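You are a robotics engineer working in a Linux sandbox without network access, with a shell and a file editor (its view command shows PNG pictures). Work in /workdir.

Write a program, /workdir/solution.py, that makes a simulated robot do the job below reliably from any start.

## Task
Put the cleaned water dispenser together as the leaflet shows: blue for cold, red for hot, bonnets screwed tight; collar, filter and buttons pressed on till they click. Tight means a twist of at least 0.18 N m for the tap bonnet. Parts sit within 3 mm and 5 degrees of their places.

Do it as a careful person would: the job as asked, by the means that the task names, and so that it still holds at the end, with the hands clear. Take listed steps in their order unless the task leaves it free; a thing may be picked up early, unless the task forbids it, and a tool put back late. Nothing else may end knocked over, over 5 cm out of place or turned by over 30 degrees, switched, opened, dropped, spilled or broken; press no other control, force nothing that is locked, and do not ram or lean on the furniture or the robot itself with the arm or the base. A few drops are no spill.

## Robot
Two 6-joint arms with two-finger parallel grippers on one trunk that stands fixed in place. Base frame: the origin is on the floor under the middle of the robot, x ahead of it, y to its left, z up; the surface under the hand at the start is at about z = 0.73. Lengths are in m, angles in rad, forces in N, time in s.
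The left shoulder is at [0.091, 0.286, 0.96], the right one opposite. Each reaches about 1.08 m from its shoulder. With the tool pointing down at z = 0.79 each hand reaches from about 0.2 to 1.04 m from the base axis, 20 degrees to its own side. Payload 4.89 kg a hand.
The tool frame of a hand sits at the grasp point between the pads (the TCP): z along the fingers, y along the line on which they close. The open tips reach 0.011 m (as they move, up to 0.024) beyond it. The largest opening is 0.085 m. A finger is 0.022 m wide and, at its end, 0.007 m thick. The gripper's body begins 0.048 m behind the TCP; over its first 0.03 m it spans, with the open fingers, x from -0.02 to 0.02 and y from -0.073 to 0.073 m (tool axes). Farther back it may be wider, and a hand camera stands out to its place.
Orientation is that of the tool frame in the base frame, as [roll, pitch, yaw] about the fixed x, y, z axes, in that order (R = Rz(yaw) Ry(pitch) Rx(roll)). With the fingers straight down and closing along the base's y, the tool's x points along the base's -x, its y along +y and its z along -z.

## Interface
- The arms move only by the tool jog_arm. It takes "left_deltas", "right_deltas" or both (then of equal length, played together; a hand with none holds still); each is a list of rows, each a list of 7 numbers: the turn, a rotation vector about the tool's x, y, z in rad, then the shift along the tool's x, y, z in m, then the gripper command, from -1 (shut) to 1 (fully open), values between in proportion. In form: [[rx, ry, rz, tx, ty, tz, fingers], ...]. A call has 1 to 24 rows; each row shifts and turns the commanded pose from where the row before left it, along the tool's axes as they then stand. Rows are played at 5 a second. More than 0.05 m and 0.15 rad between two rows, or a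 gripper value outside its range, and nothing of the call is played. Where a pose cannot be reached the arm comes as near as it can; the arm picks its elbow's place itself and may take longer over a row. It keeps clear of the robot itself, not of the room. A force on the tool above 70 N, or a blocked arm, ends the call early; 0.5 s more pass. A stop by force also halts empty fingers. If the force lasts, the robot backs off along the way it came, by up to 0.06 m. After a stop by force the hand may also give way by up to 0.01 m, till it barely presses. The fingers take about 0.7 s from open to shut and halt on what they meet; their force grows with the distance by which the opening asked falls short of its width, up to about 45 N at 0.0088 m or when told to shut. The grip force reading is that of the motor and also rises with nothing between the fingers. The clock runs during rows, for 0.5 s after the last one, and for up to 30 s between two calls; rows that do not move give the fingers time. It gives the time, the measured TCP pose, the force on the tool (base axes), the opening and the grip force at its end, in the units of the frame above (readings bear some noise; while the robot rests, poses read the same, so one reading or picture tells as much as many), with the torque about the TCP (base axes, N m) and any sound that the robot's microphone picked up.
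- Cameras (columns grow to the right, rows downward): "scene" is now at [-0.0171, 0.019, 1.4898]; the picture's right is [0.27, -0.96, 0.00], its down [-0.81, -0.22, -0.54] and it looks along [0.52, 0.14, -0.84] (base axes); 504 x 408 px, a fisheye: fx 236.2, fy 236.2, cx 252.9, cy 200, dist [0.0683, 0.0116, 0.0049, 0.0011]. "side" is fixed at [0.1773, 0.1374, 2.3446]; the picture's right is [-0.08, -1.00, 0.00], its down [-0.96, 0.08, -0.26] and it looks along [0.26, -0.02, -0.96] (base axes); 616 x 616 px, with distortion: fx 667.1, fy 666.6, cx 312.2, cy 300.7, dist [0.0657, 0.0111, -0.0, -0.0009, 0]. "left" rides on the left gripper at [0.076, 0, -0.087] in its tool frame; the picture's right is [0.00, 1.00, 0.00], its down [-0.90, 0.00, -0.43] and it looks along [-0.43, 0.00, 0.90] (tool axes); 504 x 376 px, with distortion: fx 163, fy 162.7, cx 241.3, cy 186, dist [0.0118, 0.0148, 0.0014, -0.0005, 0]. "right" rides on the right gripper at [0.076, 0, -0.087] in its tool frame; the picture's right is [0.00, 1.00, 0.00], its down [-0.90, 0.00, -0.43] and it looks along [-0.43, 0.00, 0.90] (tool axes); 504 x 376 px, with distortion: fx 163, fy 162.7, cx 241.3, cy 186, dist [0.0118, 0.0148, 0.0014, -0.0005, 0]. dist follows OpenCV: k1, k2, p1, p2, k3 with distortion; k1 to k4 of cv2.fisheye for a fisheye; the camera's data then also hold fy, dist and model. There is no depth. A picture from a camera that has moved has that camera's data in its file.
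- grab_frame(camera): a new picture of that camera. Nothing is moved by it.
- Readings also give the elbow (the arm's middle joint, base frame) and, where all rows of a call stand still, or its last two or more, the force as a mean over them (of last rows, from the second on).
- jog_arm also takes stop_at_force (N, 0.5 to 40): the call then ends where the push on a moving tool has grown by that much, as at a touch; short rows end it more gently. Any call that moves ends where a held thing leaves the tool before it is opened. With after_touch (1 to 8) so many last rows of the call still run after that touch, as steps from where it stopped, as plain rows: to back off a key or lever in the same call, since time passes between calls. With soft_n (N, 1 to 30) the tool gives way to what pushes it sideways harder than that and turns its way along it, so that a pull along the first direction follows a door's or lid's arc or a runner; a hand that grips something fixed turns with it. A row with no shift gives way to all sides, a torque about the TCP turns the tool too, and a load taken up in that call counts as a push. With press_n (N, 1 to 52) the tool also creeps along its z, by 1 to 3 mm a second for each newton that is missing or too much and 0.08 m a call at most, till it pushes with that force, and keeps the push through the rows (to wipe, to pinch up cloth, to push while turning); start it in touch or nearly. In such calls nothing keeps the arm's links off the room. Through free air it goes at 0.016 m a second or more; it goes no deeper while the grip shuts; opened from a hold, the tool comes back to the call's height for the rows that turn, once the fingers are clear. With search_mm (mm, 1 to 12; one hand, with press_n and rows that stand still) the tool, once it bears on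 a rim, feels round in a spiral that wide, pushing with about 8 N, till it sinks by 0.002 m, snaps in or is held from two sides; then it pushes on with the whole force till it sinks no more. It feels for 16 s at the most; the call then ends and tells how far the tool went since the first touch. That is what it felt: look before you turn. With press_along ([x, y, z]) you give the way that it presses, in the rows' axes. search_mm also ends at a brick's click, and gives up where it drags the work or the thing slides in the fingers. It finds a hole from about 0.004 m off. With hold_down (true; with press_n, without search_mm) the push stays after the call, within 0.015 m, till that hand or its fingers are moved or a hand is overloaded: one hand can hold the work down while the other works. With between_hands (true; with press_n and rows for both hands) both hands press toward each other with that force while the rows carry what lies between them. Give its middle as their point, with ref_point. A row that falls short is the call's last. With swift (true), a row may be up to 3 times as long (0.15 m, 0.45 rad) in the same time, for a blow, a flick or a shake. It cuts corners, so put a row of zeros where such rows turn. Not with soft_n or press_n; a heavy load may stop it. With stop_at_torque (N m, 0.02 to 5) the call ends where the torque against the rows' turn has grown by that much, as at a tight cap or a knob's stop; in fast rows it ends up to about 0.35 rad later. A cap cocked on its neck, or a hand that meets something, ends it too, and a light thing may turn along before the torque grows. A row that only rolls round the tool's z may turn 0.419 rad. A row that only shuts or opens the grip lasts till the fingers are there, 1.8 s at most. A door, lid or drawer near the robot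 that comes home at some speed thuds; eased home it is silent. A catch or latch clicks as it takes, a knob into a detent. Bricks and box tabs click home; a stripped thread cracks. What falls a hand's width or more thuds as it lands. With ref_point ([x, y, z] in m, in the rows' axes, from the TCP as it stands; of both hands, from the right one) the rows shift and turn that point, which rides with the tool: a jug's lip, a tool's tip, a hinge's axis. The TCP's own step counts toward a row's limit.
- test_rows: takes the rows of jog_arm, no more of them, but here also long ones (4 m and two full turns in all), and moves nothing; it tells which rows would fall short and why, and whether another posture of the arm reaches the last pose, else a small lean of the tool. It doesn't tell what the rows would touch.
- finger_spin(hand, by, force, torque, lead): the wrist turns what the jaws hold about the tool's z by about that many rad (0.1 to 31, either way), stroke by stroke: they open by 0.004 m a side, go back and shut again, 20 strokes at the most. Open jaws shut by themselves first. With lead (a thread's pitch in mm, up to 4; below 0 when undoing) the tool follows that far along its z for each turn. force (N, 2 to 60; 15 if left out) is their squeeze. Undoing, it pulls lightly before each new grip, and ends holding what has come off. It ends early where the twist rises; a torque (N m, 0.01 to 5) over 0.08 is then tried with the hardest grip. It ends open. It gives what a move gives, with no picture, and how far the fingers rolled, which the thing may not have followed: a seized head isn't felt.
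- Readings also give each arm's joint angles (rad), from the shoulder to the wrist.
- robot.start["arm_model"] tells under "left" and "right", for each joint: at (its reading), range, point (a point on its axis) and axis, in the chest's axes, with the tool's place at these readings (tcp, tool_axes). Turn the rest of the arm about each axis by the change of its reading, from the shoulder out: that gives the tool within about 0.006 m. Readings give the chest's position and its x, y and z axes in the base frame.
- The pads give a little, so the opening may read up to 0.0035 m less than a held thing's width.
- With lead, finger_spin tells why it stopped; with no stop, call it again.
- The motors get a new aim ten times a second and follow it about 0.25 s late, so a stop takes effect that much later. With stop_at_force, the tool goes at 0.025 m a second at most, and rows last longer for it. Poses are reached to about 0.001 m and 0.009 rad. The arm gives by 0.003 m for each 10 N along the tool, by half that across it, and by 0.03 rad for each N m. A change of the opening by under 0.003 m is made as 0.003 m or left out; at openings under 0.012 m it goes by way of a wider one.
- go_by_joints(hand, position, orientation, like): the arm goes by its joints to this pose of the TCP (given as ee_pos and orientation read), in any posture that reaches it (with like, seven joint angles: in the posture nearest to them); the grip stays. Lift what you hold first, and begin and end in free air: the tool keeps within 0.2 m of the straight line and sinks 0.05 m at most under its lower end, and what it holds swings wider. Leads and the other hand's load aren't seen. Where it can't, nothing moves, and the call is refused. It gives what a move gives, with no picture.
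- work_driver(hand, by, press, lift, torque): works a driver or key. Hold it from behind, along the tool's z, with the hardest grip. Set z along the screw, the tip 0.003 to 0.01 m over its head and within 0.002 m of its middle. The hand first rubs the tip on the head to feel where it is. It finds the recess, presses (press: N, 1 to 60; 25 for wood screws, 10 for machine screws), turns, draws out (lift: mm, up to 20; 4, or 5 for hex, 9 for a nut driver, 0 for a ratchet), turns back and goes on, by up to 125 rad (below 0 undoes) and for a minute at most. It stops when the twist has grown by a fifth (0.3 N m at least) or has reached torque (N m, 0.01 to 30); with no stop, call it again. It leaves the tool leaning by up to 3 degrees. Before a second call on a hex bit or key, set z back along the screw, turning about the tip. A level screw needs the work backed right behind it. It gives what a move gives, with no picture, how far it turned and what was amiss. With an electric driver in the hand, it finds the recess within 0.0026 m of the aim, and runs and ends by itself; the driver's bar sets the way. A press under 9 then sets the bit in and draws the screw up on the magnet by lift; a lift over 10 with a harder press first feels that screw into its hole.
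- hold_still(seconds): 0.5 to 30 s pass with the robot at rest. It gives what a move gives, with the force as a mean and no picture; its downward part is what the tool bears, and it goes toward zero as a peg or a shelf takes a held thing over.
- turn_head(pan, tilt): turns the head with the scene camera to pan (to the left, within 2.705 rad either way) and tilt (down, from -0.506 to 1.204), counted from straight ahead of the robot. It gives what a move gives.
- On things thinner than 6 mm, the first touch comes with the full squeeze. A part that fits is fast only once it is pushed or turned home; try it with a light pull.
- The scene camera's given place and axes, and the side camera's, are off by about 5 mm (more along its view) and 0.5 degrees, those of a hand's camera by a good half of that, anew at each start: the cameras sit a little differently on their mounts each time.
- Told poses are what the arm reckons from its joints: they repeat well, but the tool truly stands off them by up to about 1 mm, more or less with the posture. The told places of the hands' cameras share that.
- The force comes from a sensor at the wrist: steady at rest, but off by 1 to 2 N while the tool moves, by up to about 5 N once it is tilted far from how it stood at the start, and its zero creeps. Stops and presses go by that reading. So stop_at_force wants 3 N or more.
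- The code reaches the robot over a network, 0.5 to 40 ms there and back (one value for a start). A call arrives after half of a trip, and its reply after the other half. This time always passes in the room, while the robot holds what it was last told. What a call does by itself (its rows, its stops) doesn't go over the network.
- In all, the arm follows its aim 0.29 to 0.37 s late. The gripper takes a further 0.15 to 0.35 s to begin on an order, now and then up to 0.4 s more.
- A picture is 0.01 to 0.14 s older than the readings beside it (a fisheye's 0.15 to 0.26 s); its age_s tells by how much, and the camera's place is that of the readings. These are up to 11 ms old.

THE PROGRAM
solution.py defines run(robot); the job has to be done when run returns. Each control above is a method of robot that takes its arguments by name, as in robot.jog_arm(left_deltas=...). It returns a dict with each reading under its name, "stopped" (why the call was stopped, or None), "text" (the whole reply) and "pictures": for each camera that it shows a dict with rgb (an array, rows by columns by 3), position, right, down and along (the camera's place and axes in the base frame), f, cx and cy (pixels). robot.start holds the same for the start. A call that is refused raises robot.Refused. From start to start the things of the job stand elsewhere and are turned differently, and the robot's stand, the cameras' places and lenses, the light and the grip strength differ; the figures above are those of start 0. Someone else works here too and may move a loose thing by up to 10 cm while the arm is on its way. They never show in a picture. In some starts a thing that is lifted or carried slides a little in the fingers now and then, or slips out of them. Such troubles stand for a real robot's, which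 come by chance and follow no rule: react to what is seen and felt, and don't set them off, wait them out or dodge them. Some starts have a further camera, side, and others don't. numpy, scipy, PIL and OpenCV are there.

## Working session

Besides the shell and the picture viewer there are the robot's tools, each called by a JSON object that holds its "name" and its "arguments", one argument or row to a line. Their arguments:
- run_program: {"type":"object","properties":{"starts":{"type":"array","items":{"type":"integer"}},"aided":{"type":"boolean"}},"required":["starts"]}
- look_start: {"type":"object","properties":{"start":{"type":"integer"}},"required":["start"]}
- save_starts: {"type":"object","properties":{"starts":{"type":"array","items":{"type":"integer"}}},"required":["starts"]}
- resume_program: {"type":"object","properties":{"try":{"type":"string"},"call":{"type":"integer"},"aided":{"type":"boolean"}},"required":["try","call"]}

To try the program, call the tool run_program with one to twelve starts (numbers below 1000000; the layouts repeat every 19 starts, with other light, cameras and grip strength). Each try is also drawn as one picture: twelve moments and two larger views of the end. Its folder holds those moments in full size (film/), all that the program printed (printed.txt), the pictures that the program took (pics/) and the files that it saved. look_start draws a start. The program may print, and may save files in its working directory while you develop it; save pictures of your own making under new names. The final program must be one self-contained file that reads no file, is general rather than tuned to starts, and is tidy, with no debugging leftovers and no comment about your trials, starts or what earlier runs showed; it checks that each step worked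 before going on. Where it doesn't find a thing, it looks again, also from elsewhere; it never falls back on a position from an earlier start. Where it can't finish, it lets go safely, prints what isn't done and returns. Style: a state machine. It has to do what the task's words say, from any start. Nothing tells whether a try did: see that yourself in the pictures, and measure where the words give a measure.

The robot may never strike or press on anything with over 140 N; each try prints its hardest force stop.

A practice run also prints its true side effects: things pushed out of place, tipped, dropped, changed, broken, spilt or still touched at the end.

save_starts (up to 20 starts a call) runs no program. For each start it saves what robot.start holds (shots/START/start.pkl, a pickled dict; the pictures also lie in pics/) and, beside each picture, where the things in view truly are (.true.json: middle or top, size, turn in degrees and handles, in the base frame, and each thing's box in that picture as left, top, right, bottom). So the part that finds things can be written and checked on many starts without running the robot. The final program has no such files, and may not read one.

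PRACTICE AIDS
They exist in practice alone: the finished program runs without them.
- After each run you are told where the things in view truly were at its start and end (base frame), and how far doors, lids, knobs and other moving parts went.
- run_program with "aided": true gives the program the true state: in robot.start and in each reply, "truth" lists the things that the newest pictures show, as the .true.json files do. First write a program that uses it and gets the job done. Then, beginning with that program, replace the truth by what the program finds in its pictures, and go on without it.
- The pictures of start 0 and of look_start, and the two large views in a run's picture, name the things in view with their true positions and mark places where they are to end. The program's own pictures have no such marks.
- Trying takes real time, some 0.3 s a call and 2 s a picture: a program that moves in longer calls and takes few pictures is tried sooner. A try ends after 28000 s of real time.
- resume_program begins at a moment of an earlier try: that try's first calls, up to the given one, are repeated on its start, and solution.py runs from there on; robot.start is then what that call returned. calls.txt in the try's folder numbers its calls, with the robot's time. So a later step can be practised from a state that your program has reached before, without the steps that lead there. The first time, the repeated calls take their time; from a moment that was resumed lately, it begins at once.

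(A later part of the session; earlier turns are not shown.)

```bash
cd /workdir && sed -n 1,700p solution.py
```

```text
"""Assembles the desk water dispenser in the order of its leaflet.

The hand cameras find the dispenser, the parts and whatever else stands on the table. A model of
both arms is used to choose grasps and ways that touch nothing. A state machine then takes part
after part: look, pick, carry, align, insert, fasten, check. Units are m, rad, N and N m.
"""
import contextlib
import copy
import functools
import itertools
from collections import Counter, namedtuple
from dataclasses import dataclass, field, replace

import cv2
import numpy as np
from scipy import ndimage
from scipy.spatial.transform import Rotation

PI = np.pi
UP = np.array([0.0, 0.0, 1.0])


class Trouble(Exception):
    """A step did not go as it should."""


class Slip(Trouble):
    """The held part has left the fingers."""


# ------------------------------------------------------------------------------------------------
# Shapes of the things
# ------------------------------------------------------------------------------------------------

def wrap(angle):
    return (angle + PI) % (2 * PI) - PI


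def turn(vector):
    return Rotation.from_rotvec(vector).as_matrix()


def turn_z(angle):
    c, s = np.cos(angle), np.sin(angle)
    return np.array([[c, -s, 0.0], [s, c, 0.0], [0.0, 0.0, 1.0]])


def length(vectors):
    return np.linalg.norm(vectors, axis=-1)


class Frame:
    """A place and three axes (the columns of `axes`)."""

    def __init__(self, origin, axes):
        self.origin, self.axes = np.array(origin, float), np.array(axes, float)

    @classmethod
    def level(cls, x, y, z, yaw=0.0):
        return cls((x, y, z), turn_z(yaw))

    @property
    def yaw(self):
        return np.arctan2(-self.axes[0, 1], self.axes[1, 1])

    @property
    def tilt(self):
        return np.arccos(np.clip(self.axes[2, 2], -1, 1))

    def outer(self, points):
        return np.asarray(points) @ self.axes.T + self.origin

    def inner(self, points):
        return (np.asarray(points) - self.origin) @ self.axes

    def inverse(self):
        return Frame(-self.origin @ self.axes, self.axes.T)

    def __matmul__(self, other):
        return Frame(self.outer(other.origin), self.axes @ other.axes)


@dataclass(frozen=True)
class Solid:
    """An upright rounded box: a rectangle of half sides dx, dy about (x, y), widened by radius."""
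    z0: float
    z1: float
    radius: float
    dx: float = 0.0
    dy: float = 0.0
    x: float = 0.0
    y: float = 0.0
    taper: float = 0.0

    def distance(self, points):
        u = np.abs(points[:, 0] - self.x) - self.dx
        v = np.abs(points[:, 1] - self.y) - self.dy
        side = np.hypot(np.maximum(u, 0), np.maximum(v, 0)) + np.minimum(np.maximum(u, v), 0) - self.radius
        lid = np.maximum(self.z0 - points[:, 2], points[:, 2] - self.z1)
        return np.hypot(np.maximum(side, 0), np.maximum(lid, 0)) + np.minimum(np.maximum(side, lid), 0)

    def corners(self):
        """Points round the bottom and top rims; the solid is their convex hull."""
        angle = (np.arange(32) + 0.5) * PI / 16
        way = np.c_[np.cos(angle), np.sin(angle)]
        core = np.sign(way) * (self.dx, self.dy) + (self.x, self.y)
        return np.vstack([np.c_[core + way * radius, np.full(32, z)]
                          for radius, z in ((self.radius - self.taper, self.z0), (self.radius, self.z1))])


@dataclass(frozen=True)
class Kind:
    """A sort of part, standing on its foot. The fingers take it `width` wide, their tips at `tips`.

    Once it has fallen over, it rests at one of the `tilts` (in degrees). Where its outline does not tell
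    its foot from its top, the `socket` in its foot does (a radius).
    """
    name: str
    solids: tuple
    width: float
    tips: float
    tilts: tuple = ()
    socket: float = 0.0
    oblong: bool = False

    @property
    def height(self):
        return max(s.z1 for s in self.solids)

    @property
    def radius(self):
        return max(np.hypot(s.dx, s.dy) + s.radius for s in self.solids)

    def resting(self, x, y, table, yaw=0.0, tilt=0.0):
        """The frame of the part as it rests on the table with its middle over x, y."""
        axes = turn_z(yaw) @ turn((0, tilt, 0))
        lowest = min((solid.corners @ axes[2]).min() for solid in self.solids)
        return Frame((*((x, y) - axes[:2, 2] * self.height / 2), table - lowest), axes)


BAFFLE = Kind("baffle", (Solid(0, .03, .013), Solid(.03, .033, .05), Solid(.033, .052, .007)), .014, .037, (40, 157))
COLLAR = Kind("collar", (Solid(0, .018, .0515, taper=.0065), Solid(.018, .03, .062), Solid(.03, .056, .010)),
              .020, .034)
FILTER = Kind("filter", (Solid(0, .026, .012),), .024, .007, (90,), .005)
VALVE = Kind("valve", (Solid(0, .012, .009, taper=.0012), Solid(.012, .058, .0035)), .007, .040, (97,))
SPRING = Kind("spring", (Solid(0, .024, .007, taper=.002),), .014, .012, (90,))
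BONNET = Kind("bonnet", (Solid(0, .020, .018),), .036, .004, (90,), .0135)
BUTTON = Kind("button", (Solid(0, .016, .012),), .024, .003, (90,), .0035)
PAN = Kind("pan", (Solid(0, .024, .003, .026, .072),), .058, .008, oblong=True)
GRILLE = Kind("grille", (Solid(0, .009, .0005, .0245, .07), Solid(.009, .023, .007)), .014, .011, oblong=True)
GRILLE_TOP = replace(GRILLE, solids=(replace(GRILLE.solids[0], z0=GRILLE.solids[0].z1), GRILLE.solids[1]))

# The dispenser's frame lies on the table under the middle of its body, x toward the taps.
BODY = Solid(0, .205, .017, .078, .078)
TANK = Solid(.125, .4, .052, x=-.002)
NIPPLE = Solid(.205, .215, .005, x=.070, y=.072)
TAP_X, COLD_Y, HOT_Y, TAP_TOP = .145, -.035, .035, .165
LEDGE = Solid(0, .004, 0, .045, .081, x=.14)
TOP = replace(BODY, z0=BODY.z1)
FITTINGS = (NIPPLE, LEDGE, Solid(0, .02, 0, .01, .081, x=.1055),
            *(Solid(0, .02, 0, .0405, .0025, x=.1355, y=y) for y in (-.0785, .0785)),
            *(solid for y in (COLD_Y, HOT_Y) for solid in (
                Solid(.125, TAP_TOP, .0135, x=TAP_X, y=y), Solid(.105, .125, .008, x=TAP_X, y=y),
                Solid(.128, .150, 0, .02, .010, x=.115, y=y))))

# A step puts a part's foot at `seat` in the dispenser's frame. On its way down, the foot can first meet
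# something at the height `meet`. The way down ends at `short` from the seat, and `fastening` does the rest.
Step = namedtuple("Step", "label kind colour seat meet short fastening")
STEPS = (
    Step("baffle", BAFFLE, "blue", (TANK.x, 0, .130), .205, (0, 0, 0), "rest"),
    Step("collar", COLLAR, "grey", (TANK.x, 0, .187), .205, (0, 0, .001), "press"),
    Step("filter", FILTER, "green", (NIPPLE.x, NIPPLE.y, .205), .215, (0, 0, .001), "press"),
    Step("cold valve", VALVE, "blue", (TAP_X, COLD_Y, .132), .165, (0, 0, 0), "rest"),
    Step("hot valve", VALVE, "red", (TAP_X, HOT_Y, .132), .165, (0, 0, 0), "rest"),
    Step("cold spring", SPRING, "grey", (TAP_X, COLD_Y, .146), .190, (0, 0, .009), "rest"),
    Step("hot spring", SPRING, "grey", (TAP_X, HOT_Y, .146), .190, (0, 0, .009), "rest"),
    Step("cold bonnet", BONNET, "dark", (TAP_X, COLD_Y, .1545), .190, (0, 0, .0045), "screw"),
    Step("hot bonnet", BONNET, "dark", (TAP_X, HOT_Y, .1545), .190, (0, 0, .0045), "screw"),
    Step("cold button", BUTTON, "blue", (TAP_X, COLD_Y, .181), .190, (0, 0, .001), "press"),
    Step("hot button", BUTTON, "red", (TAP_X, HOT_Y, .181), .190, (0, 0, .001), "press"),
    Step("drip pan", PAN, "dark", (TAP_X, 0, .004), .020, (.008, 0, 0), "rest"),
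    Step("grille", GRILLE, "grey", (TAP_X, 0, .019), .028, (.014, 0, .009), "rest"),
)


def standoff(step):
    """How far above the place of release a part is lined up."""
    return step.meet + 0.008 - step.seat[2] - step.short[2]


@dataclass(eq=False)
class Part:
    """A loose part, with the frame of its foot.

    Of the points on its outline, `edges` were in sight and the `share` of those lay on an edge in the pictures.
    """
    kind: Kind
    colour: str
    frame: Frame
    edges: int = 0
    share: float = 0.0
    score: float = 0.0
    foot_known: bool = False

    @property
    def middle(self):
        return self.frame.outer((0, 0, self.kind.height / 2))

    @property
    def corners(self):
        return self.frame.outer(np.vstack([solid.corners for solid in self.kind.solids]))

    @property
    def ground(self):
        """The height of what the part rests on."""
        return self.corners[:, 2].min()

    @property
    def has_heading(self):
        """Whether it matters how the part is turned on the table."""
        return self.kind.oblong or np.sin(self.frame.tilt) > 0.1

    def swap_ends(self):
        self.frame = self.frame @ Frame((0, 0, self.kind.height), np.diag((1, -1, -1)))


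def dispenser_distance(points):
    """Distance of points, given in the dispenser's frame, from the bare dispenser."""
    distance = np.maximum(BODY.distance(points), -TANK.distance(points))
    front = points[:, 0] > 0.02
    near = points[front]
    distance[front] = np.min([distance[front]] + [solid.distance(near) for solid in FITTINGS], axis=0)
    return distance


class Clutter:
    """Whatever else may stand on the table, as a grid of distances."""
    CELL = 0.01
    SHAPE = (120, 190, 42)
    TALLEST = 0.27

    def __init__(self, table):
        """Till it has been looked at, all the space over the table counts as taken."""
        self.corner = np.array([0.1, -0.95, table]) + self.CELL / 2
        self.cells = np.moveaxis(np.indices(self.SHAPE), 0, -1) * self.CELL + self.corner
        self.low = self.cells[..., 2] < table + self.TALLEST
        self.trim = 0.0
        self.fill(self.low & (self.cells[..., 0] > 0.32), self.cells[..., 0, 0] > 0.32)

    def fill(self, occupied, tabletop):
        occupied[-1, -1, 0] = True
        self.field = (ndimage.distance_transform_edt(~occupied) - 0.5) * self.CELL
        self.tabletop = ndimage.distance_transform_edt(tabletop) * self.CELL

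    def distance(self, points):
        """The grid errs on the safe side by about a cell; `trim` gives up some of that."""
        cells = (points - self.corner) / self.CELL
        return ndimage.map_coordinates(self.field, cells.T, order=1, mode="nearest") + self.trim

    def inland(self, xy):
        """How far within the table's edge these places lie."""
        cells = (np.atleast_2d(xy)[:, :2] - self.corner[:2]) / self.CELL
        return ndimage.map_coordinates(self.tabletop, cells.T, order=1, mode="nearest")


@dataclass
class World:
    """All that is known of the table and the things on it."""
    table: float
    clutter: Clutter
    dispenser: Frame = None
    loose: list = field(default_factory=list)
    fitted: list = field(default_factory=list)
    sides: tuple = (-0.6, 0.6)

    def seat(self, step):
        return self.dispenser @ Frame.level(*step.seat)

    def release(self, step):
        return self.seat(step) @ Frame.level(*step.short)

    def missing(self):
        """Kind and colour of each part that is neither fitted nor known to lie on the table."""
        wanted = Counter((step.kind, step.colour) for step in STEPS[len(self.fitted):])
        return list((wanted - Counter((part.kind, part.colour) for part in self.loose)).elements())

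    def bodies(self, without=None):
        """Kind and frame of each part, loose or fitted."""
        return ([(part.kind, part.frame) for part in self.loose if part is not without]
                + [(step.kind, self.seat(step)) for step in self.fitted])

    def from_things(self, points, without=None, horizon=0.0):
        """Distance of the points from the dispenser and the parts; exact up to `horizon`."""
        distance = np.ones(len(points))

        def nearby(frame, extent):
            offset = points - frame.origin
            return np.flatnonzero(np.einsum("ij,ij->i", offset, offset) < (extent + horizon) ** 2)

        if self.dispenser:
            i = nearby(self.dispenser, 0.25)
            distance[i] = dispenser_distance(self.dispenser.inner(points[i]))
        for kind, frame in self.bodies(without):
            i = nearby(frame, np.hypot(kind.radius, kind.height))
            local = frame.inner(points[i])
            for solid in kind.solids if len(i) else ():
                distance[i] = np.minimum(distance[i], solid.distance(local))
        return distance

    def gaps(self, points, radii, without=None, horizon=0.06):
        """Free space round each of the spheres, up to `horizon`."""
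        aside = np.minimum(points[:, 1] - self.sides[0], self.sides[1] - points[:, 1])
        gap = np.minimum(np.minimum(points[:, 2] - self.table, aside) - radii, horizon)
        low = np.flatnonzero(points[:, 2] - radii < self.table + Clutter.TALLEST + horizon)
        points, radii = points[low], radii[low]
        gap[low] = np.minimum(gap[low], np.minimum(self.clutter.distance(points),
                                                   self.from_things(points, without, radii + horizon)) - radii)
        return gap

    def in_line_of_sight(self, eye, points, without=None):
        way = (eye - points) / length(eye - points)[:, None]
        steps = np.minimum(0.004 * 1.32 ** np.arange(17), length(eye - points)[:, None])
        along = points[:, None] + steps[..., None] * way[:, None]
        return self.from_things(along.reshape(-1, 3), without).reshape(steps.shape).min(1, initial=1) > -0.0003


# ------------------------------------------------------------------------------------------------
# Model of the arms
# ------------------------------------------------------------------------------------------------
# A pose is [x, y, z, yaw, lean]: the jaws always close along a level line, and the tool leans about
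# that line. With yaw 0 the camera is on the robot's side; a positive lean turns the camera upward.

FULL_OPENING = 0.085
PAD_HALF_WIDTH = 0.011
CAMERA = (0.076, 0.0, -0.087)


def tool_axes(poses):
    poses = np.asarray(poses)
    cy, sy, cl, sl = np.cos(poses[..., 3]), np.sin(poses[..., 3]), np.cos(poses[..., 4]), np.sin(poses[..., 4])
    return np.stack([np.stack([-cl * cy, -cl * sy, sl], -1), np.stack([-sy, cy, 0 * cy], -1),
                     np.stack([-sl * cy, -sl * sy, -cl], -1)], -1)


def tool_frame(pose):
    return Frame(pose[:3], tool_axes(pose))


def raised(pose, height):
    return np.asarray(pose) + np.multiply.outer(height, (0, 0, 1.0, 0, 0))


def leaned(pose, angle, pivot):
    """The pose, leaning further by this angle about a point."""
    further = pose + (0, 0, 0, 0, angle * np.sign(pose[4]))
    further[:3] = pivot - tool_axes(further) @ tool_frame(pose).inner(pivot)
    return further


def following(pose, moved):
    """The pose, shifted and turned on the table along with a thing that has been `moved`."""
    return np.r_[moved.outer(pose[:3]), pose[3] + moved.yaw, pose[4]]


def tip_depth(opening):
    """How far the fingertips reach beyond the TCP."""
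    return np.sqrt(.0575 ** 2 - (opening / 2 - .0057) ** 2) - .033


def chain(a, b, count):
    return np.linspace(np.asarray(a, float), np.asarray(b, float), count)
< truncated lines 373-433 >
...across = np.cross(UP, ahead)
        link = np.cross(axes[:, :, 2], across)
        square = length(link)
        link /= np.maximum(square, 1e-6)[:, None]
        link_ahead = np.sum(link * ahead, -1)
        r, h = radial - self.link * link_ahead, to[:, 2] - self.link * link[:, 2]
        cosine = (r * r + h * h - self.upper ** 2 - self.fore ** 2) / (2 * self.upper * self.fore)
        bend = np.arccos(np.clip(cosine, -1, 1))
        rise = np.arctan2(r, h) - np.arctan2(self.fore * np.sin(bend), self.upper + self.fore * np.cos(bend))
        nod = rise + bend - np.arctan2(-link[:, 2], link_ahead)
        roll = np.arctan2(np.sum(link * axes[:, :, 1], -1), -np.sum(link * axes[:, :, 0], -1))
        ease = np.min([bend - 0.2, 2.6 - bend, 3.0 - np.abs(roll), square - 0.3, nod - 0.1, 3.3 - nod,
                       1.3 - np.abs(heading), 4 * (radial - 0.2)], axis=0)
        elbow = self.base + self.upper * (np.sin(rise)[:, None] * ahead + np.cos(rise)[:, None] * UP)
        return dict(ease=ease, bend=bend, yaw=heading - roll, elbow=elbow, wrist=wrist, link=link,
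                    inward=self.inward * across)

    def unwound(self, poses):
        """The same poses, with the yaw that lies within the range of the last joint."""
        poses = np.array(poses, float)
        flat = poses.reshape(-1, 5)
        yaw = self.solve(flat)["yaw"]
        flat[:, 3] = yaw + wrap(flat[:, 3] - yaw)
        return poses

    def link_spheres(self, joints):
        """Centres (poses, spheres, 3) and radii of spheres round the links."""
        inward, elbow, wrist, link = (joints[name] for name in ("inward", "elbow", "wrist", "link"))
        knee = wrist - self.link * link
        pieces = ((self.base + .138 * inward, elbow + .138 * inward, 9, .056),
                  (elbow + .15 * inward, elbow, 4, .066),
                  (elbow, knee - .127 * inward, 11, .047),
                  (knee - .145 * inward, knee, 5, .05),
                  (knee - .015 * link, wrist + .015 * link, 4, .05))
        return (np.concatenate([chain(a, b, count) for a, b, count, _ in pieces]).swapaxes(0, 1),
                np.concatenate([np.full(count, radius) for _, _, count, radius in pieces]))


# ------------------------------------------------------------------------------------------------
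# Planning
# ------------------------------------------------------------------------------------------------

# How the hand holds a part: the width between the pads and, in the part's frame, the hand's lean and yaw
# and the place of the fingertips.
Grasp = namedtuple("Grasp", "width lean yaw tip")
# One carry: the hand takes the part at `pick` and sets it down at `place`, on the seat or on `spot`.
Carry = namedtuple("Carry", "cost side grasp pick place spot", defaults=[None])

LEAST_GAP = 0.003
HOVER = 0.04
ARRIVAL = 0.02
YAWS = np.arange(36) * PI / 18
LEANS = np.radians([0, -10, 10, -20, 20, -30, 30, -40, 40, -45, 45])
STEEP_LEANS = np.radians([45, 50, 55, 60, 65, -35, -40, -45])
PAN_DIP = np.radians(5)
TRUNK = Solid(0, .82, 0, .17, .58, x=.02)


def taking_width(grasp):
    return grasp.width + 0.014


def leaving_width(grasp):
    return max(grasp.width + 0.008, 0.014)


def lean_cost(lean):
    """Upright is best; with the camera turned downward, it judges distances on the table poorly."""
    return 2.5 * abs(lean) + 2.0 * max(-lean, 0)


def upright_grasp(width, tips, lean, yaw=0.0, x=0.0, y=0.0):
    """The grasp of a standing part at x, y, with the lowest edge of the fingertips at the height `tips`."""
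    past, z = 0.014 * lean * np.cos(lean), tips + PAD_HALF_WIDTH * abs(np.sin(lean))
    return Grasp(width, lean, yaw, (x - past * np.cos(yaw), y - past * np.sin(yaw), z))


def holding_poses(foot, yaws, grasp, tilt=0.0):
    """Poses in which the pads hold a part whose foot is at `foot`, one for each of the part's yaws."""
    yaws = np.asarray(yaws, float)
    poses = np.stack(np.broadcast_arrays(0.0, 0.0, 0.0, yaws + grasp.yaw, grasp.lean + tilt * np.cos(grasp.yaw)), -1)
    x, y, z = turn((0, tilt, 0)) @ grasp.tip
    aside = (x + 1j * y) * np.exp(1j * yaws)
    tips = foot + np.stack([aside.real, aside.imag, z + 0 * yaws], -1)
    poses[..., :3] = tips - tool_axes(poses)[..., 2] * tip_depth(grasp.width)
    return poses


def pressing_pose(top, yaw, lean):
    """The pose in which the lowest edge of the shut fingertips rests on this point."""
    pose = np.array([0, 0, 0, yaw, lean])
    edge = -PAD_HALF_WIDTH * np.sign(lean) if abs(lean) > 0.05 else 0.0
    pose[:3] = top - tool_axes(pose) @ (edge, 0, tip_depth(0.0))
    return pose


def shut_fingertips(poses):
    """For each of the poses, points on the backs of the shut fingertips."""
    tips = np.mgrid[-PAD_HALF_WIDTH:PAD_HALF_WIDTH:23j, -.007:.007:2j, -.012:0:13j].reshape(3, -1).T
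    return np.einsum("nij,mj->nmi", tool_axes(poses), tips + tip_depth(0.0) * UP) + poses[:, None, :3]


def part_yaws(kind, frame):
    """The yaws that a part in this frame may as well be said to have."""
    return frame.yaw + (YAWS[:1] if np.sin(frame.tilt) > 0.1 else YAWS[::18] if kind.oblong else YAWS)


def moving_grasps(kind):
    """Grasps from above, by the part's middle."""
    yaws = (PI / 2,) if kind is PAN else YAWS[:18:3] if kind is GRILLE else (0.0,)
    return [upright_grasp(kind.width, kind.tips, lean, yaw) for lean in LEANS for yaw in yaws]


def spare_grasps(kind, tilt, final):
    """Grasps for when something is in the way: the pan near one end, a cylinder from the side or by both its ends."""
    if tilt == 0 and not kind.oblong:
        return [upright_grasp(kind.width, kind.tips, lean) for lean in np.radians([-35, 50, 55, 60, 65, 70])]
    if kind is PAN:
        return [upright_grasp(kind.width, kind.tips, lean, PI / 2, 0.0, y)
                for lean in LEANS for y in (-.045, -.025, .025, .045)]
    grasps = [upright_grasp(kind.height, 0.002, lean, yaw, 0.0, y) for lean in LEANS[:7] for yaw in (-PI / 2, PI / 2)
              for y in np.linspace(-1, 1, 5) * (kind.radius + 0.003) if tilt == final == 90]
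    return [grasp._replace(tip=(kind.radius - grasp.tip[2], grasp.tip[1], kind.height / 2)) for grasp in grasps]


def fitting_grasps(kind):
    """Pan and grille go under the taps, so they are held near one end: the pan by its front wall."""
    if not kind.oblong:
        return moving_grasps(kind)
    width, tips, x, ys = (.0025, .013, .0277, (.035, .045)) if kind is PAN else (.05, .002, 0.0, (.045, .055))
    return [upright_grasp(width, tips, lean, end * np.sign(lean) * PI / 2, x, end * y)
            for lean in STEEP_LEANS for end in (-1, 1) for y in ys]


@functools.lru_cache(maxsize=None)
def turning_grasps(kind, tilt, final):
    """Grasps by which a round part that rests at one tilt can be set down at another (both in degrees)."""
    tips = np.mgrid[-.016:.0161:.001, 0:1, -.016:.075:.001].reshape(3, -1).T
    finger = np.mgrid[-PAD_HALF_WIDTH:PAD_HALF_WIDTH:5j, 0:1, 0:.06:11j].reshape(3, -1).T
    rests = [kind.resting(0, 0, 0, 0, np.radians(angle)) for angle in (tilt, final)]
    grasps = []
    for slant in np.radians(np.arange(-60 - final, 61 - tilt, 5 if tilt > final + 60 else 15)):
        axes = turn((0, slant, 0))
        points = tips[:, None] + finger @ axes.T
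        room = np.min([rest.outer(points)[..., 2].min(1) for rest in rests], axis=0)
        for solid in (solid for solid in kind.solids if solid.radius < 0.02):
            core = (np.outer(np.arange(solid.z0 + .001, solid.z1 - .001, .0005), UP) - tips[:, None]) @ axes
            held = 0.0005 * np.sum((np.abs(core[..., 0]) < .01) & (np.abs(core[..., 2] - .016) < .015), 1)
            able = (room > 0.0015) & (held > 0.003)
            for wider in (other for other in kind.solids if other.radius > solid.radius):
                able &= wider.distance(points.reshape(-1, 3)).reshape(len(tips), -1).min(1) > 0.002
            if able.any():
                merit = np.minimum(held, .014) + np.minimum(room, .004) - 0.05 * np.abs(core[..., 0].mean(1))
                best = np.argmax(able * merit)
                grasps += [Grasp(2 * solid.radius, slant * np.cos(yaw), yaw, tuple(tips[best])) for yaw in (0.0, PI)]
    return grasps


def span(a, b):
    """A measure of the way between poses: about how far the parts of the hand travel."""
    step = np.asarray(b) - a
    return length(step[..., :3]) + 0.1 * np.abs(step[..., 3]) + 0.25 * np.abs(step[..., 4])


def fine_line(a, b, spacing=0.008):
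    return chain(a, b, int(span(a, b) / spacing) + 2)


class Planner:
    """Chooses grasps and ways for one arm at a time, the other standing where `resting` says."""

    def __init__(self, world, arms, resting):
        self.world, self.arms, self.resting = world, arms, dict(resting)
        self.random = np.random.default_rng(0)

    def spheres(self, side, poses, hand):
        arm = self.arms[side]
        joints = arm.solve(poses)
        links, link_radii = arm.link_spheres(joints)
        centres = np.einsum("nij,mj->nmi", tool_axes(poses), hand[:, :3]) + poses[:, None, :3]
        return joints, np.concatenate([links, centres], 1), np.r_[link_radii, hand[:, 3]]

    def examine(self, side, poses, opening, load=None, without=None):
        """For each pose the least free space round the arm (negative if out of reach), and a cost."""
        poses = np.reshape(poses, (-1, 5))
        free, cost = np.full(len(poses), -1.0), np.full(len(poses), np.inf)
        hand = hand_spheres(round(opening, 3))
        hand = hand if load is None else np.vstack([load, hand])
        able = np.flatnonzero(self.arms[side].solve(poses)["ease"] > 0)
        for batch in np.array_split(able, len(able) // 400 + 1) if len(able) else ():
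            joints, centres, radii = self.spheres(side, poses[batch], hand)
            slack = np.r_[np.zeros(len(radii) - len(hand)), hand[:, 4]]
            gaps = self.world.gaps(centres.reshape(-1, 3), np.tile(radii, len(batch)), without)
            gaps = gaps.reshape(len(batch), -1) + slack
            gaps[:, :-len(hand)] -= 0.005
            free[batch] = np.minimum(gaps.min(1), self.robot_gap(side, centres, radii, len(hand)))
            weights = np.where(slack > 0.002, 0.02, radii / 0.02)
            cost[batch] = np.exp(-np.maximum(gaps, 0) / 0.006) @ weights + 1.5 * np.exp(-joints["ease"] / 0.15)
        return free, np.where(free >= LEAST_GAP, cost, np.inf)

    def robot_gap(self, side, centres, radii, hand_size):
        """Free space between an arm and the trunk, its own upper arm and the other arm."""
        def between(points, sizes, others, other_sizes):
            return (length(points[:, :, None] - others[:, None]) - sizes[:, None] - other_sizes).min((1, 2))

        other = "left" if side == "right" else "right"
        bulky = np.vstack([hand_spheres(FULL_OPENING)[-11:], (0, 0, -.035, .075, 0)])
        _, parked, parked_radii = self.spheres(other, self.resting[other][None], bulky)
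        big = np.flatnonzero(radii > 0.02)
        tool = big[big >= len(radii) - hand_size]
        trunk = TRUNK.distance(centres[:, big].reshape(-1, 3)).reshape(len(centres), -1) - radii[big]
        return np.min([trunk.min(1), between(centres[:, big[::2]], radii[big[::2]], parked, parked_radii) - 0.03,
                       between(centres[:, tool], radii[tool], centres[:, :9:2], radii[:9:2]) - 0.03], axis=0)

    def descent_cost(self, side, poses, height, opening, without=None):
        """The cost of coming straight down by `height` onto each of the poses."""
        _, cost = self.examine(side, poses, opening, without=without)
        for lift in np.linspace(0, height, int(height / 0.015) + 2)[:0:-1]:
            able = np.isfinite(cost)
            _, higher = self.examine(side, raised(poses[able], lift), opening, without=without)
            cost[able] = np.maximum(cost[able], higher)
        return cost

    def table_option(self, side, part, frame, grasp):
        """Cost and pose of the best way to hold the part where it stands on the table in this frame."""
        poses = holding_poses(frame.origin, part_yaws(part.kind, frame), grasp, frame.tilt)
        cost = self.descent_cost(side, poses, HOVER, taking_width(grasp), part)
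        cost += 0.1 * (1 - np.cos(poses[:, 3]))
        return cost.min(), self.arms[side].unwound(poses[cost.argmin()])

    def seat_option(self, side, step, part, grasp):
        """Cost and pose of the best way to hold the part on its seat, the camera facing the front panel."""
        frame = self.world.release(step)
        poses = holding_poses(frame.origin, part_yaws(step.kind, frame), grasp)
        cost = self.descent_cost(side, poses, standoff(step) + ARRIVAL, leaving_width(grasp), part)
        if step.kind is BONNET:
            room = self.stroke_room(side, step, poses[0, 3] - grasp.yaw, grasp, part, LEAST_GAP)
            cost += np.where(room >= 2, 10 / np.maximum(room, 1), np.inf)
        if step.kind is PAN:
            dipped = poses + (0, 0, 0.012, 0, PAN_DIP * np.sign(grasp.lean))
            cost = np.maximum(cost, self.examine(side, dipped, grasp.width, without=part)[1])
        cost += 0.0 if step.kind.oblong else 0.4 * (1 + np.cos(poses[:, 3] - self.world.dispenser.yaw))
        return cost.min(), self.arms[side].unwound(poses[cost.argmin()])

    def stroke_room(self, side, step, yaw, grasp, part, gap):
        """From each of the YAWS, counted from `yaw`, by how many of them the hand can turn a bonnet clockwise."""
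        poses = holding_poses(self.world.seat(step).origin, yaw + YAWS, grasp)
        able = self.examine(side, poses, leaving_width(grasp), without=part)[0] >= gap
        able &= self.arms[side].solve(poses)["ease"] > 10 * gap
        return np.cumprod([np.roll(able, k) for k in range(13)], axis=0)[1:].sum(0)

    def carries(self, step, parts, leeway):
        """Ways to fit one of the parts, best first.

        Where it costs over `leeway` more to take a part as it must be held on its seat, it is first set down elsewhere.
        """
        fits = sorted(((cost + lean_cost(grasp.lean) * (not step.kind.oblong), side, grasp, pose)
                       for side in self.arms for grasp in fitting_grasps(step.kind)
                       for cost, pose in [self.seat_option(side, step, parts[0], grasp)] if cost < 1e3),
                      key=lambda fit: fit[0])
        direct = sorted(((Carry(cost + more, side, grasp, pick, place), part)
                         for cost, side, grasp, place in fits for part in parts if part.frame.tilt < 0.1
                         for more, pick in [self.table_option(side, part, part.frame, grasp)] if more < np.inf),
                        key=lambda option: option[0].cost)[:8]
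        indirect = ((carry, part) for part in parts for carry in self.handovers(part, fits[:1] + fits[1:12:5]))
        if direct and direct[0][0].cost < fits[0][0] + leeway:
            return itertools.chain(direct, indirect)
        return itertools.chain(itertools.islice(indirect, 12), direct)
```

```bash
cd /workdir && find runs -name '*.pkl' -o -name '*.npz' | wc -l; du -sh runs/046_start152/* ; for d in runs/0[0-3]*/ runs/04[0-6]*/; do find $d -maxdepth 1 -type f \( -name '*.pkl' -o -name '*.npz' -o -name '*.jpg' \) -delete; rm -rf $d/film $d/pics; done; du -sh /workdir
```

```text
6412
72K	runs/046_start152/001_survey_baffle.pkl
68K	runs/046_start152/002_survey_baffle.pkl
76K	runs/046_start152/003_survey_baffle.pkl
76K	runs/046_start152/004_survey_baffle.pkl
76K	runs/046_start152/005_survey_baffle.pkl
72K	runs/046_start152/006_survey_baffle.pkl
92K	runs/046_start152/007_survey_baffle.pkl
88K	runs/046_start152/008_survey_baffle.pkl
88K	runs/046_start152/009_survey_baffle.pkl
88K	runs/046_start152/010_survey_baffle.pkl
96K	runs/046_start152/011_survey_baffle.pkl
88K	runs/046_start152/012_survey_baffle.pkl
88K	runs/046_start152/013_calibrate_baffle.pkl
92K	runs/046_start152/014_calibrate_baffle.pkl
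92K	runs/046_start152/015_calibrate_baffle.pkl
76K	runs/046_start152/016_calibrate_baffle.pkl
76K	runs/046_start152/017_calibrate_baffle.pkl
76K	runs/046_start152/018_calibrate_baffle.pkl
64K	runs/046_start152/019_inspect_baffle.pkl
60K	runs/046_start152/020_grasp_baffle.pkl
60K	runs/046_start152/021_held_baffle.pkl
80K	runs/046_start152/022_align_baffle.pkl
80K	runs/046_start152/023_aligned_baffle.pkl
72K	runs/046_start152/024_insert_baffle.pkl
80K	runs/046_start152/025_done_baffle.pkl
80K	runs/046_start152/026_check_baffle.pkl
88K	runs/046_start152/027_inspect_collar.pkl
84K	runs/046_start152/028_grasp_collar.pkl
84K	runs/046_start152/029_held_collar.pkl
92K	runs/046_start152/030_align_collar.pkl
92K	runs/046_start152/031_aligned_collar.pkl
92K	runs/046_start152/032_done_collar.pkl
92K	runs/046_start152/033_check_collar.pkl
84K	runs/046_start152/034_inspect_filter.pkl
84K	runs/046_start152/035_grasp_filter.pkl
84K	runs/046_start152/036_held_filter.pkl
92K	runs/046_start152/037_align_filter.pkl
92K	runs/046_start152/038_aligned_filter.pkl
92K	runs/046_start152/039_done_filter.pkl
92K	runs/046_start152/040_check_filter.pkl
68K	runs/046_start152/041_inspect_valve.pkl
64K	runs/046_start152/042_grasp_valve.pkl
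64K	runs/046_start152/043_held_valve.pkl
72K	runs/046_start152/045_survey_valve.pkl
72K	runs/046_start152/046_survey_valve.pkl
80K	runs/046_start152/047_survey_valve.pkl
76K	runs/046_start152/048_survey_valve.pkl
76K	runs/046_start152/049_survey_valve.pkl
76K	runs/046_start152/050_survey_valve.pkl
92K	runs/046_start152/051_survey_valve.pkl
88K	runs/046_start152/052_survey_valve.pkl
92K	runs/046_start152/053_survey_valve.pkl
88K	runs/046_start152/054_survey_valve.pkl
92K	runs/046_start152/055_survey_valve.pkl
92K	runs/046_start152/056_survey_valve.pkl
80K	runs/046_start152/057_inspect_valve.pkl
80K	runs/046_start152/058_grasp_valve.pkl
80K	runs/046_start152/059_held_valve.pkl
84K	runs/046_start152/060_inspect_valve.pkl
80K	runs/046_start152/061_grasp_valve.pkl
80K	runs/046_start152/062_held_valve.pkl
68K	runs/046_start152/063_inspect_valve.pkl
68K	runs/046_start152/064_grasp_valve.pkl
64K	runs/046_start152/065_held_valve.pkl
72K	runs/046_start152/066_align_valve.pkl
72K	runs/046_start152/067_aligned_valve.pkl
72K	runs/046_start152/068_done_valve.pkl
72K	runs/046_start152/069_check_valve.pkl
88K	runs/046_start152/070_inspect_valve.pkl
84K	runs/046_start152/071_grasp_valve.pkl
84K	runs/046_start152/072_held_valve.pkl
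92K	runs/046_start152/074_survey_valve.pkl
88K	runs/046_start152/075_survey_valve.pkl
92K	runs/046_start152/076_survey_valve.pkl
88K	runs/046_start152/077_survey_valve.pkl
92K	runs/046_start152/078_survey_valve.pkl
92K	runs/046_start152/079_survey_valve.pkl
72K	runs/046_start152/080_survey_valve.pkl
72K	runs/046_start152/081_survey_valve.pkl
80K	runs/046_start152/082_survey_valve.pkl
76K	runs/046_start152/083_survey_valve.pkl
72K	runs/046_start152/084_survey_valve.pkl
72K	runs/046_start152/085_survey_valve.pkl
60K	runs/046_start152/086_search_valve.pkl
68K	runs/046_start152/087_search_valve.pkl
64K	runs/046_start152/088_search_valve.pkl
64K	runs/046_start152/089_search_valve.pkl
72K	runs/046_start152/090_resume_valve.pkl
68K	runs/046_start152/091_resume_valve.pkl
76K	runs/046_start152/092_search_dispenser_valve.pkl
76K	runs/046_start152/093_search_dispenser_valve.pkl
72K	runs/046_start152/094_search_dispenser_valve.pkl
72K	runs/046_start152/095_search_dispenser_valve.pkl
68K	runs/046_start152/096_search_dispenser_valve.pkl
84K	runs/046_start152/097_search_dispenser_valve.pkl
68K	runs/046_start152/098_search_dispenser_valve.pkl
72K	runs/046_start152/099_search_dispenser_valve.pkl
72K	runs/046_start152/100_survey_valve.pkl
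72K	runs/046_start152/101_survey_valve.pkl
76K	runs/046_start152/102_survey_valve.pkl
72K	runs/046_start152/103_survey_valve.pkl
76K	runs/046_start152/104_survey_valve.pkl
72K	runs/046_start152/105_survey_valve.pkl
88K	runs/046_start152/106_survey_valve.pkl
92K	runs/046_start152/107_survey_valve.pkl
92K	runs/046_start152/108_survey_valve.pkl
88K	runs/046_start152/109_survey_valve.pkl
92K	runs/046_start152/110_survey_valve.pkl
92K	runs/046_start152/111_survey_valve.pkl
80K	runs/046_start152/112_inspect_valve.pkl
80K	runs/046_start152/113_grasp_valve.pkl
80K	runs/046_start152/114_held_valve.pkl
92K	runs/046_start152/115_inspect_valve.pkl
88K	runs/046_start152/116_grasp_valve.pkl
88K	runs/046_start152/117_held_valve.pkl
68K	runs/046_start152/118_inspect_valve.pkl
68K	runs/046_start152/119_grasp_valve.pkl
64K	runs/046_start152/120_held_valve.pkl
72K	runs/046_start152/121_align_valve.pkl
72K	runs/046_start152/122_aligned_valve.pkl
72K	runs/046_start152/123_done_valve.pkl
72K	runs/046_start152/124_check_valve.pkl
60K	runs/046_start152/125_inspect_spring.pkl
60K	runs/046_start152/126_grasp_spring.pkl
60K	runs/046_start152/127_held_spring.pkl
72K	runs/046_start152/129_survey_spring.pkl
72K	runs/046_start152/130_survey_spring.pkl
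80K	runs/046_start152/131_survey_spring.pkl
76K	runs/046_start152/132_survey_spring.pkl
76K	runs/046_start152/133_survey_spring.pkl
72K	runs/046_start152/134_survey_spring.pkl
88K	runs/046_start152/135_survey_spring.pkl
92K	runs/046_start152/136_survey_spring.pkl
92K	runs/046_start152/137_survey_spring.pkl
88K	runs/046_start152/138_survey_spring.pkl
92K	runs/046_start152/139_survey_spring.pkl
92K	runs/046_start152/140_survey_spring.pkl
60K	runs/046_start152/141_search_spring.pkl
68K	runs/046_start152/142_search_spring.pkl
64K	runs/046_start152/143_search_spring.pkl
68K	runs/046_start152/144_search_spring.pkl
68K	runs/046_start152/145_resume_spring.pkl
68K	runs/046_start152/146_resume_spring.pkl
76K	runs/046_start152/147_search_dispenser_spring.pkl
76K	runs/046_start152/148_search_dispenser_spring.pkl
72K	runs/046_start152/149_search_dispenser_spring.pkl
72K	runs/046_start152/150_search_dispenser_spring.pkl
68K	runs/046_start152/151_search_dispenser_spring.pkl
84K	runs/046_start152/152_search_dispenser_spring.pkl
68K	runs/046_start152/153_search_dispenser_spring.pkl
72K	runs/046_start152/154_search_dispenser_spring.pkl
60K	runs/046_start152/155_inspect_spring.pkl
56K	runs/046_start152/156_grasp_spring.pkl
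56K	runs/046_start152/157_held_spring.pkl
72K	runs/046_start152/158_align_spring.pkl
68K	runs/046_start152/159_aligned_spring.pkl
72K	runs/046_start152/160_done_spring.pkl
68K	runs/046_start152/161_check_spring.pkl
76K	runs/046_start152/162_inspect_spring.pkl
68K	runs/046_start152/163_grasp_spring.pkl
68K	runs/046_start152/164_held_spring.pkl
60K	runs/046_start152/165_inspect_spring.pkl
56K	runs/046_start152/166_grasp_spring.pkl
60K	runs/046_start152/167_held_spring.pkl
72K	runs/046_start152/168_align_spring.pkl
72K	runs/046_start152/169_aligned_spring.pkl
72K	runs/046_start152/170_done_spring.pkl
72K	runs/046_start152/171_check_spring.pkl
76K	runs/046_start152/172_inspect_bonnet.pkl
76K	runs/046_start152/173_grasp_bonnet.pkl
76K	runs/046_start152/174_held_bonnet.pkl
88K	runs/046_start152/175_align_bonnet.pkl
88K	runs/046_start152/176_aligned_bonnet.pkl
88K	runs/046_start152/177_done_bonnet.pkl
68K	runs/046_start152/178_check_bonnet.pkl
80K	runs/046_start152/179_inspect_bonnet.pkl
76K	runs/046_start152/180_grasp_bonnet.pkl
76K	runs/046_start152/181_held_bonnet.pkl
84K	runs/046_start152/182_align_bonnet.pkl
84K	runs/046_start152/183_aligned_bonnet.pkl
88K	runs/046_start152/184_done_bonnet.pkl
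88K	runs/046_start152/185_check_bonnet.pkl
64K	runs/046_start152/186_inspect_button.pkl
60K	runs/046_start152/187_grasp_button.pkl
64K	runs/046_start152/188_held_button.pkl
68K	runs/046_start152/189_survey_button.pkl
72K	runs/046_start152/190_survey_button.pkl
80K	runs/046_start152/191_survey_button.pkl
76K	runs/046_start152/192_survey_button.pkl
72K	runs/046_start152/193_survey_button.pkl
72K	runs/046_start152/194_survey_button.pkl
92K	runs/046_start152/195_survey_button.pkl
88K	runs/046_start152/196_survey_button.pkl
88K	runs/046_start152/197_survey_button.pkl
88K	runs/046_start152/198_survey_button.pkl
92K	runs/046_start152/199_survey_button.pkl
88K	runs/046_start152/200_survey_button.pkl
64K	runs/046_start152/201_search_button.pkl
64K	runs/046_start152/202_search_button.pkl
60K	runs/046_start152/203_search_button.pkl
64K	runs/046_start152/204_search_button.pkl
72K	runs/046_start152/205_search_dispenser_button.pkl
72K	runs/046_start152/206_search_dispenser_button.pkl
72K	runs/046_start152/207_search_dispenser_button.pkl
72K	runs/046_start152/208_search_dispenser_button.pkl
64K	runs/046_start152/209_search_dispenser_button.pkl
84K	runs/046_start152/210_search_dispenser_button.pkl
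72K	runs/046_start152/211_search_dispenser_button.pkl
68K	runs/046_start152/212_search_dispenser_button.pkl
72K	runs/046_start152/213_survey_button.pkl
72K	runs/046_start152/214_survey_button.pkl
76K	runs/046_start152/215_survey_button.pkl
72K	runs/046_start152/216_survey_button.pkl
72K	runs/046_start152/217_survey_button.pkl
72K	runs/046_start152/218_survey_button.pkl
88K	runs/046_start152/219_survey_button.pkl
88K	runs/046_start152/220_survey_button.pkl
88K	runs/046_start152/221_survey_button.pkl
88K	runs/046_start152/222_survey_button.pkl
88K	runs/046_start152/223_survey_button.pkl
92K	runs/046_start152/224_survey_button.pkl
64K	runs/046_start152/225_search_button.pkl
64K	runs/046_start152/226_search_button.pkl
60K	runs/046_start152/227_search_button.pkl
64K	runs/046_start152/228_search_button.pkl
76K	runs/046_start152/229_search_dispenser_button.pkl
72K	runs/046_start152/230_search_dispenser_button.pkl
68K	runs/046_start152/231_search_dispenser_button.pkl
72K	runs/046_start152/232_search_dispenser_button.pkl
64K	runs/046_start152/233_search_dispenser_button.pkl
84K	runs/046_start152/234_search_dispenser_button.pkl
68K	runs/046_start152/235_search_dispenser_button.pkl
68K	runs/046_start152/236_search_dispenser_button.pkl
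72K	runs/046_start152/237_survey_button.pkl
72K	runs/046_start152/238_survey_button.pkl
76K	runs/046_start152/239_survey_button.pkl
72K	runs/046_start152/240_survey_button.pkl
72K	runs/046_start152/241_survey_button.pkl
72K	runs/046_start152/242_survey_button.pkl
92K	runs/046_start152/243_survey_button.pkl
88K	runs/046_start152/244_survey_button.pkl
88K	runs/046_start152/245_survey_button.pkl
88K	runs/046_start152/246_survey_button.pkl
92K	runs/046_start152/247_survey_button.pkl
88K	runs/046_start152/248_survey_button.pkl
60K	runs/046_start152/249_search_button.pkl
64K	runs/046_start152/250_search_button.pkl
60K	runs/046_start152/251_search_button.pkl
64K	runs/046_start152/252_search_button.pkl
72K	runs/046_start152/253_search_dispenser_button.pkl
72K	runs/046_start152/254_search_dispenser_button.pkl
68K	runs/046_start152/255_search_dispenser_button.pkl
72K	runs/046_start152/256_search_dispenser_button.pkl
64K	runs/046_start152/257_search_dispenser_button.pkl
84K	runs/046_start152/258_search_dispenser_button.pkl
68K	runs/046_start152/259_search_dispenser_button.pkl
68K	runs/046_start152/260_search_dispenser_button.pkl
72K	runs/046_start152/261_survey_button.pkl
72K	runs/046_start152/262_survey_button.pkl
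80K	runs/046_start152/263_survey_button.pkl
76K	runs/046_start152/264_survey_button.pkl
72K	runs/046_start152/265_survey_button.pkl
72K	runs/046_start152/266_survey_button.pkl
92K	runs/046_start152/267_survey_button.pkl
88K	runs/046_start152/268_survey_button.pkl
88K	runs/046_start152/269_survey_button.pkl
88K	runs/046_start152/270_survey_button.pkl
92K	runs/046_start152/271_survey_button.pkl
92K	runs/046_start152/272_survey_button.pkl
64K	runs/046_start152/273_search_button.pkl
64K	runs/046_start152/274_search_button.pkl
60K	runs/046_start152/275_search_button.pkl
64K	runs/046_start152/276_search_button.pkl
72K	runs/046_start152/277_search_dispenser_button.pkl
72K	runs/046_start152/278_search_dispenser_button.pkl
72K	runs/046_start152/279_search_dispenser_button.pkl
72K	runs/046_start152/280_search_dispenser_button.pkl
64K	runs/046_start152/281_search_dispenser_button.pkl
84K	runs/046_start152/282_search_dispenser_button.pkl
68K	runs/046_start152/283_search_dispenser_button.pkl
68K	runs/046_start152/284_search_dispenser_button.pkl
68K	runs/046_start152/285_survey_button.pkl
72K	runs/046_start152/286_survey_button.pkl
76K	runs/046_start152/287_survey_button.pkl
72K	runs/046_start152/288_survey_button.pkl
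72K	runs/046_start152/289_survey_button.pkl
68K	runs/046_start152/290_survey_button.pkl
88K	runs/046_start152/291_survey_button.pkl
88K	runs/046_start152/292_survey_button.pkl
92K	runs/046_start152/293_survey_button.pkl
84K	runs/046_start152/294_survey_button.pkl
92K	runs/046_start152/295_survey_button.pkl
92K	runs/046_start152/296_survey_button.pkl
60K	runs/046_start152/297_search_button.pkl
68K	runs/046_start152/298_search_button.pkl
60K	runs/046_start152/299_search_button.pkl
64K	runs/046_start152/300_search_button.pkl
72K	runs/046_start152/301_search_dispenser_button.pkl
76K	runs/046_start152/302_search_dispenser_button.pkl
68K	runs/046_start152/303_search_dispenser_button.pkl
72K	runs/046_start152/304_search_dispenser_button.pkl
64K	runs/046_start152/305_search_dispenser_button.pkl
84K	runs/046_start152/306_search_dispenser_button.pkl
68K	runs/046_start152/307_search_dispenser_button.pkl
68K	runs/046_start152/308_search_dispenser_button.pkl
72K	runs/046_start152/309_survey_button.pkl
72K	runs/046_start152/310_survey_button.pkl
76K	runs/046_start152/311_survey_button.pkl
76K	runs/046_start152/312_survey_button.pkl
76K	runs/046_start152/313_survey_button.pkl
68K	runs/046_start152/314_survey_button.pkl
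88K	runs/046_start152/315_survey_button.pkl
84K	runs/046_start152/316_survey_button.pkl
88K	runs/046_start152/317_survey_button.pkl
88K	runs/046_start152/318_survey_button.pkl
92K	runs/046_start152/319_survey_button.pkl
88K	runs/046_start152/320_survey_button.pkl
60K	runs/046_start152/321_search_button.pkl
64K	runs/046_start152/322_search_button.pkl
60K	runs/046_start152/323_search_button.pkl
64K	runs/046_start152/324_search_button.pkl
72K	runs/046_start152/325_search_dispenser_button.pkl
72K	runs/046_start152/326_search_dispenser_button.pkl
68K	runs/046_start152/327_search_dispenser_button.pkl
72K	runs/046_start152/328_search_dispenser_button.pkl
64K	runs/046_start152/329_search_dispenser_button.pkl
84K	runs/046_start152/330_search_dispenser_button.pkl
68K	runs/046_start152/331_search_dispenser_button.pkl
68K	runs/046_start152/332_search_dispenser_button.pkl
72K	runs/046_start152/333_survey_button.pkl
72K	runs/046_start152/334_survey_button.pkl
76K	runs/046_start152/335_survey_button.pkl
76K	runs/046_start152/336_survey_button.pkl
72K	runs/046_start152/337_survey_button.pkl
72K	runs/046_start152/338_survey_button.pkl
92K	runs/046_start152/339_survey_button.pkl
88K	runs/046_start152/340_survey_button.pkl
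92K	runs/046_start152/341_survey_button.pkl
88K	runs/046_start152/342_survey_button.pkl
92K	runs/046_start152/343_survey_button.pkl
88K	runs/046_start152/344_survey_button.pkl
64K	runs/046_start152/345_search_button.pkl
68K	runs/046_start152/346_search_button.pkl
60K	runs/046_start152/347_search_button.pkl
64K	runs/046_start152/348_search_button.pkl
72K	runs/046_start152/349_search_dispenser_button.pkl
72K	runs/046_start152/350_search_dispenser_button.pkl
72K	runs/046_start152/351_search_dispenser_button.pkl
72K	runs/046_start152/352_search_dispenser_button.pkl
64K	runs/046_start152/353_search_dispenser_button.pkl
84K	runs/046_start152/354_search_dispenser_button.pkl
68K	runs/046_start152/355_search_dispenser_button.pkl
68K	runs/046_start152/356_search_dispenser_button.pkl
72K	runs/046_start152/357_survey_button.pkl
72K	runs/046_start152/358_survey_button.pkl
76K	runs/046_start152/359_survey_button.pkl
72K	runs/046_start152/360_survey_button.pkl
72K	runs/046_start152/361_survey_button.pkl
72K	runs/046_start152/362_survey_button.pkl
88K	runs/046_start152/363_survey_button.pkl
88K	runs/046_start152/364_survey_button.pkl
88K	runs/046_start152/365_survey_button.pkl
84K	runs/046_start152/366_survey_button.pkl
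92K	runs/046_start152/367_survey_button.pkl
92K	runs/046_start152/368_survey_button.pkl
60K	runs/046_start152/369_search_button.pkl
64K	runs/046_start152/370_search_button.pkl
60K	runs/046_start152/371_search_button.pkl
64K	runs/046_start152/372_search_button.pkl
76K	runs/046_start152/373_search_dispenser_button.pkl
72K	runs/046_start152/374_search_dispenser_button.pkl
72K	runs/046_start152/375_search_dispenser_button.pkl
72K	runs/046_start152/376_search_dispenser_button.pkl
64K	runs/046_start152/377_search_dispenser_button.pkl
84K	runs/046_start152/378_search_dispenser_button.pkl
68K	runs/046_start152/379_search_dispenser_button.pkl
68K	runs/046_start152/380_search_dispenser_button.pkl
40K	runs/046_start152/calls.txt
2.4M	runs/046_start152/film
1.2M	runs/046_start152/film.png
16K	runs/046_start152/log.txt
4.0K	runs/046_start152/printed.txt
120K	runs/046_start152/solution.py
168K	runs/046_start152/world_018_search.pk
168K	runs/046_start152/world_044_recover.pk
168K	runs/046_start152/world_056_search.pk
168K	runs/046_start152/world_059_choose.pk
168K	runs/046_start152/world_073_recover.pk
168K	runs/046_start152/world_089_search.pk
168K	runs/046_start152/world_099_recover.pk
168K	runs/046_start152/world_111_search.pk
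168K	runs/046_start152/world_114_choose.pk
168K	runs/046_start152/world_128_recover.pk
168K	runs/046_start152/world_144_search.pk
168K	runs/046_start152/world_188_recover.pk
168K	runs/046_start152/world_204_search.pk
168K	runs/046_start152/world_212_recover.pk
168K	runs/046_start152/world_228_search.pk
168K	runs/046_start152/world_236_recover.pk
168K	runs/046_start152/world_252_search.pk
168K	runs/046_start152/world_260_recover.pk
168K	runs/046_start152/world_276_search.pk
168K	runs/046_start152/world_284_recover.pk
168K	runs/046_start152/world_300_search.pk
168K	runs/046_start152/world_308_recover.pk
168K	runs/046_start152/world_324_search.pk
168K	runs/046_start152/world_332_recover.pk
168K	runs/046_start152/world_348_search.pk
168K	runs/046_start152/world_356_recover.pk
168K	runs/046_start152/world_372_search.pk
423M	/workdir
```

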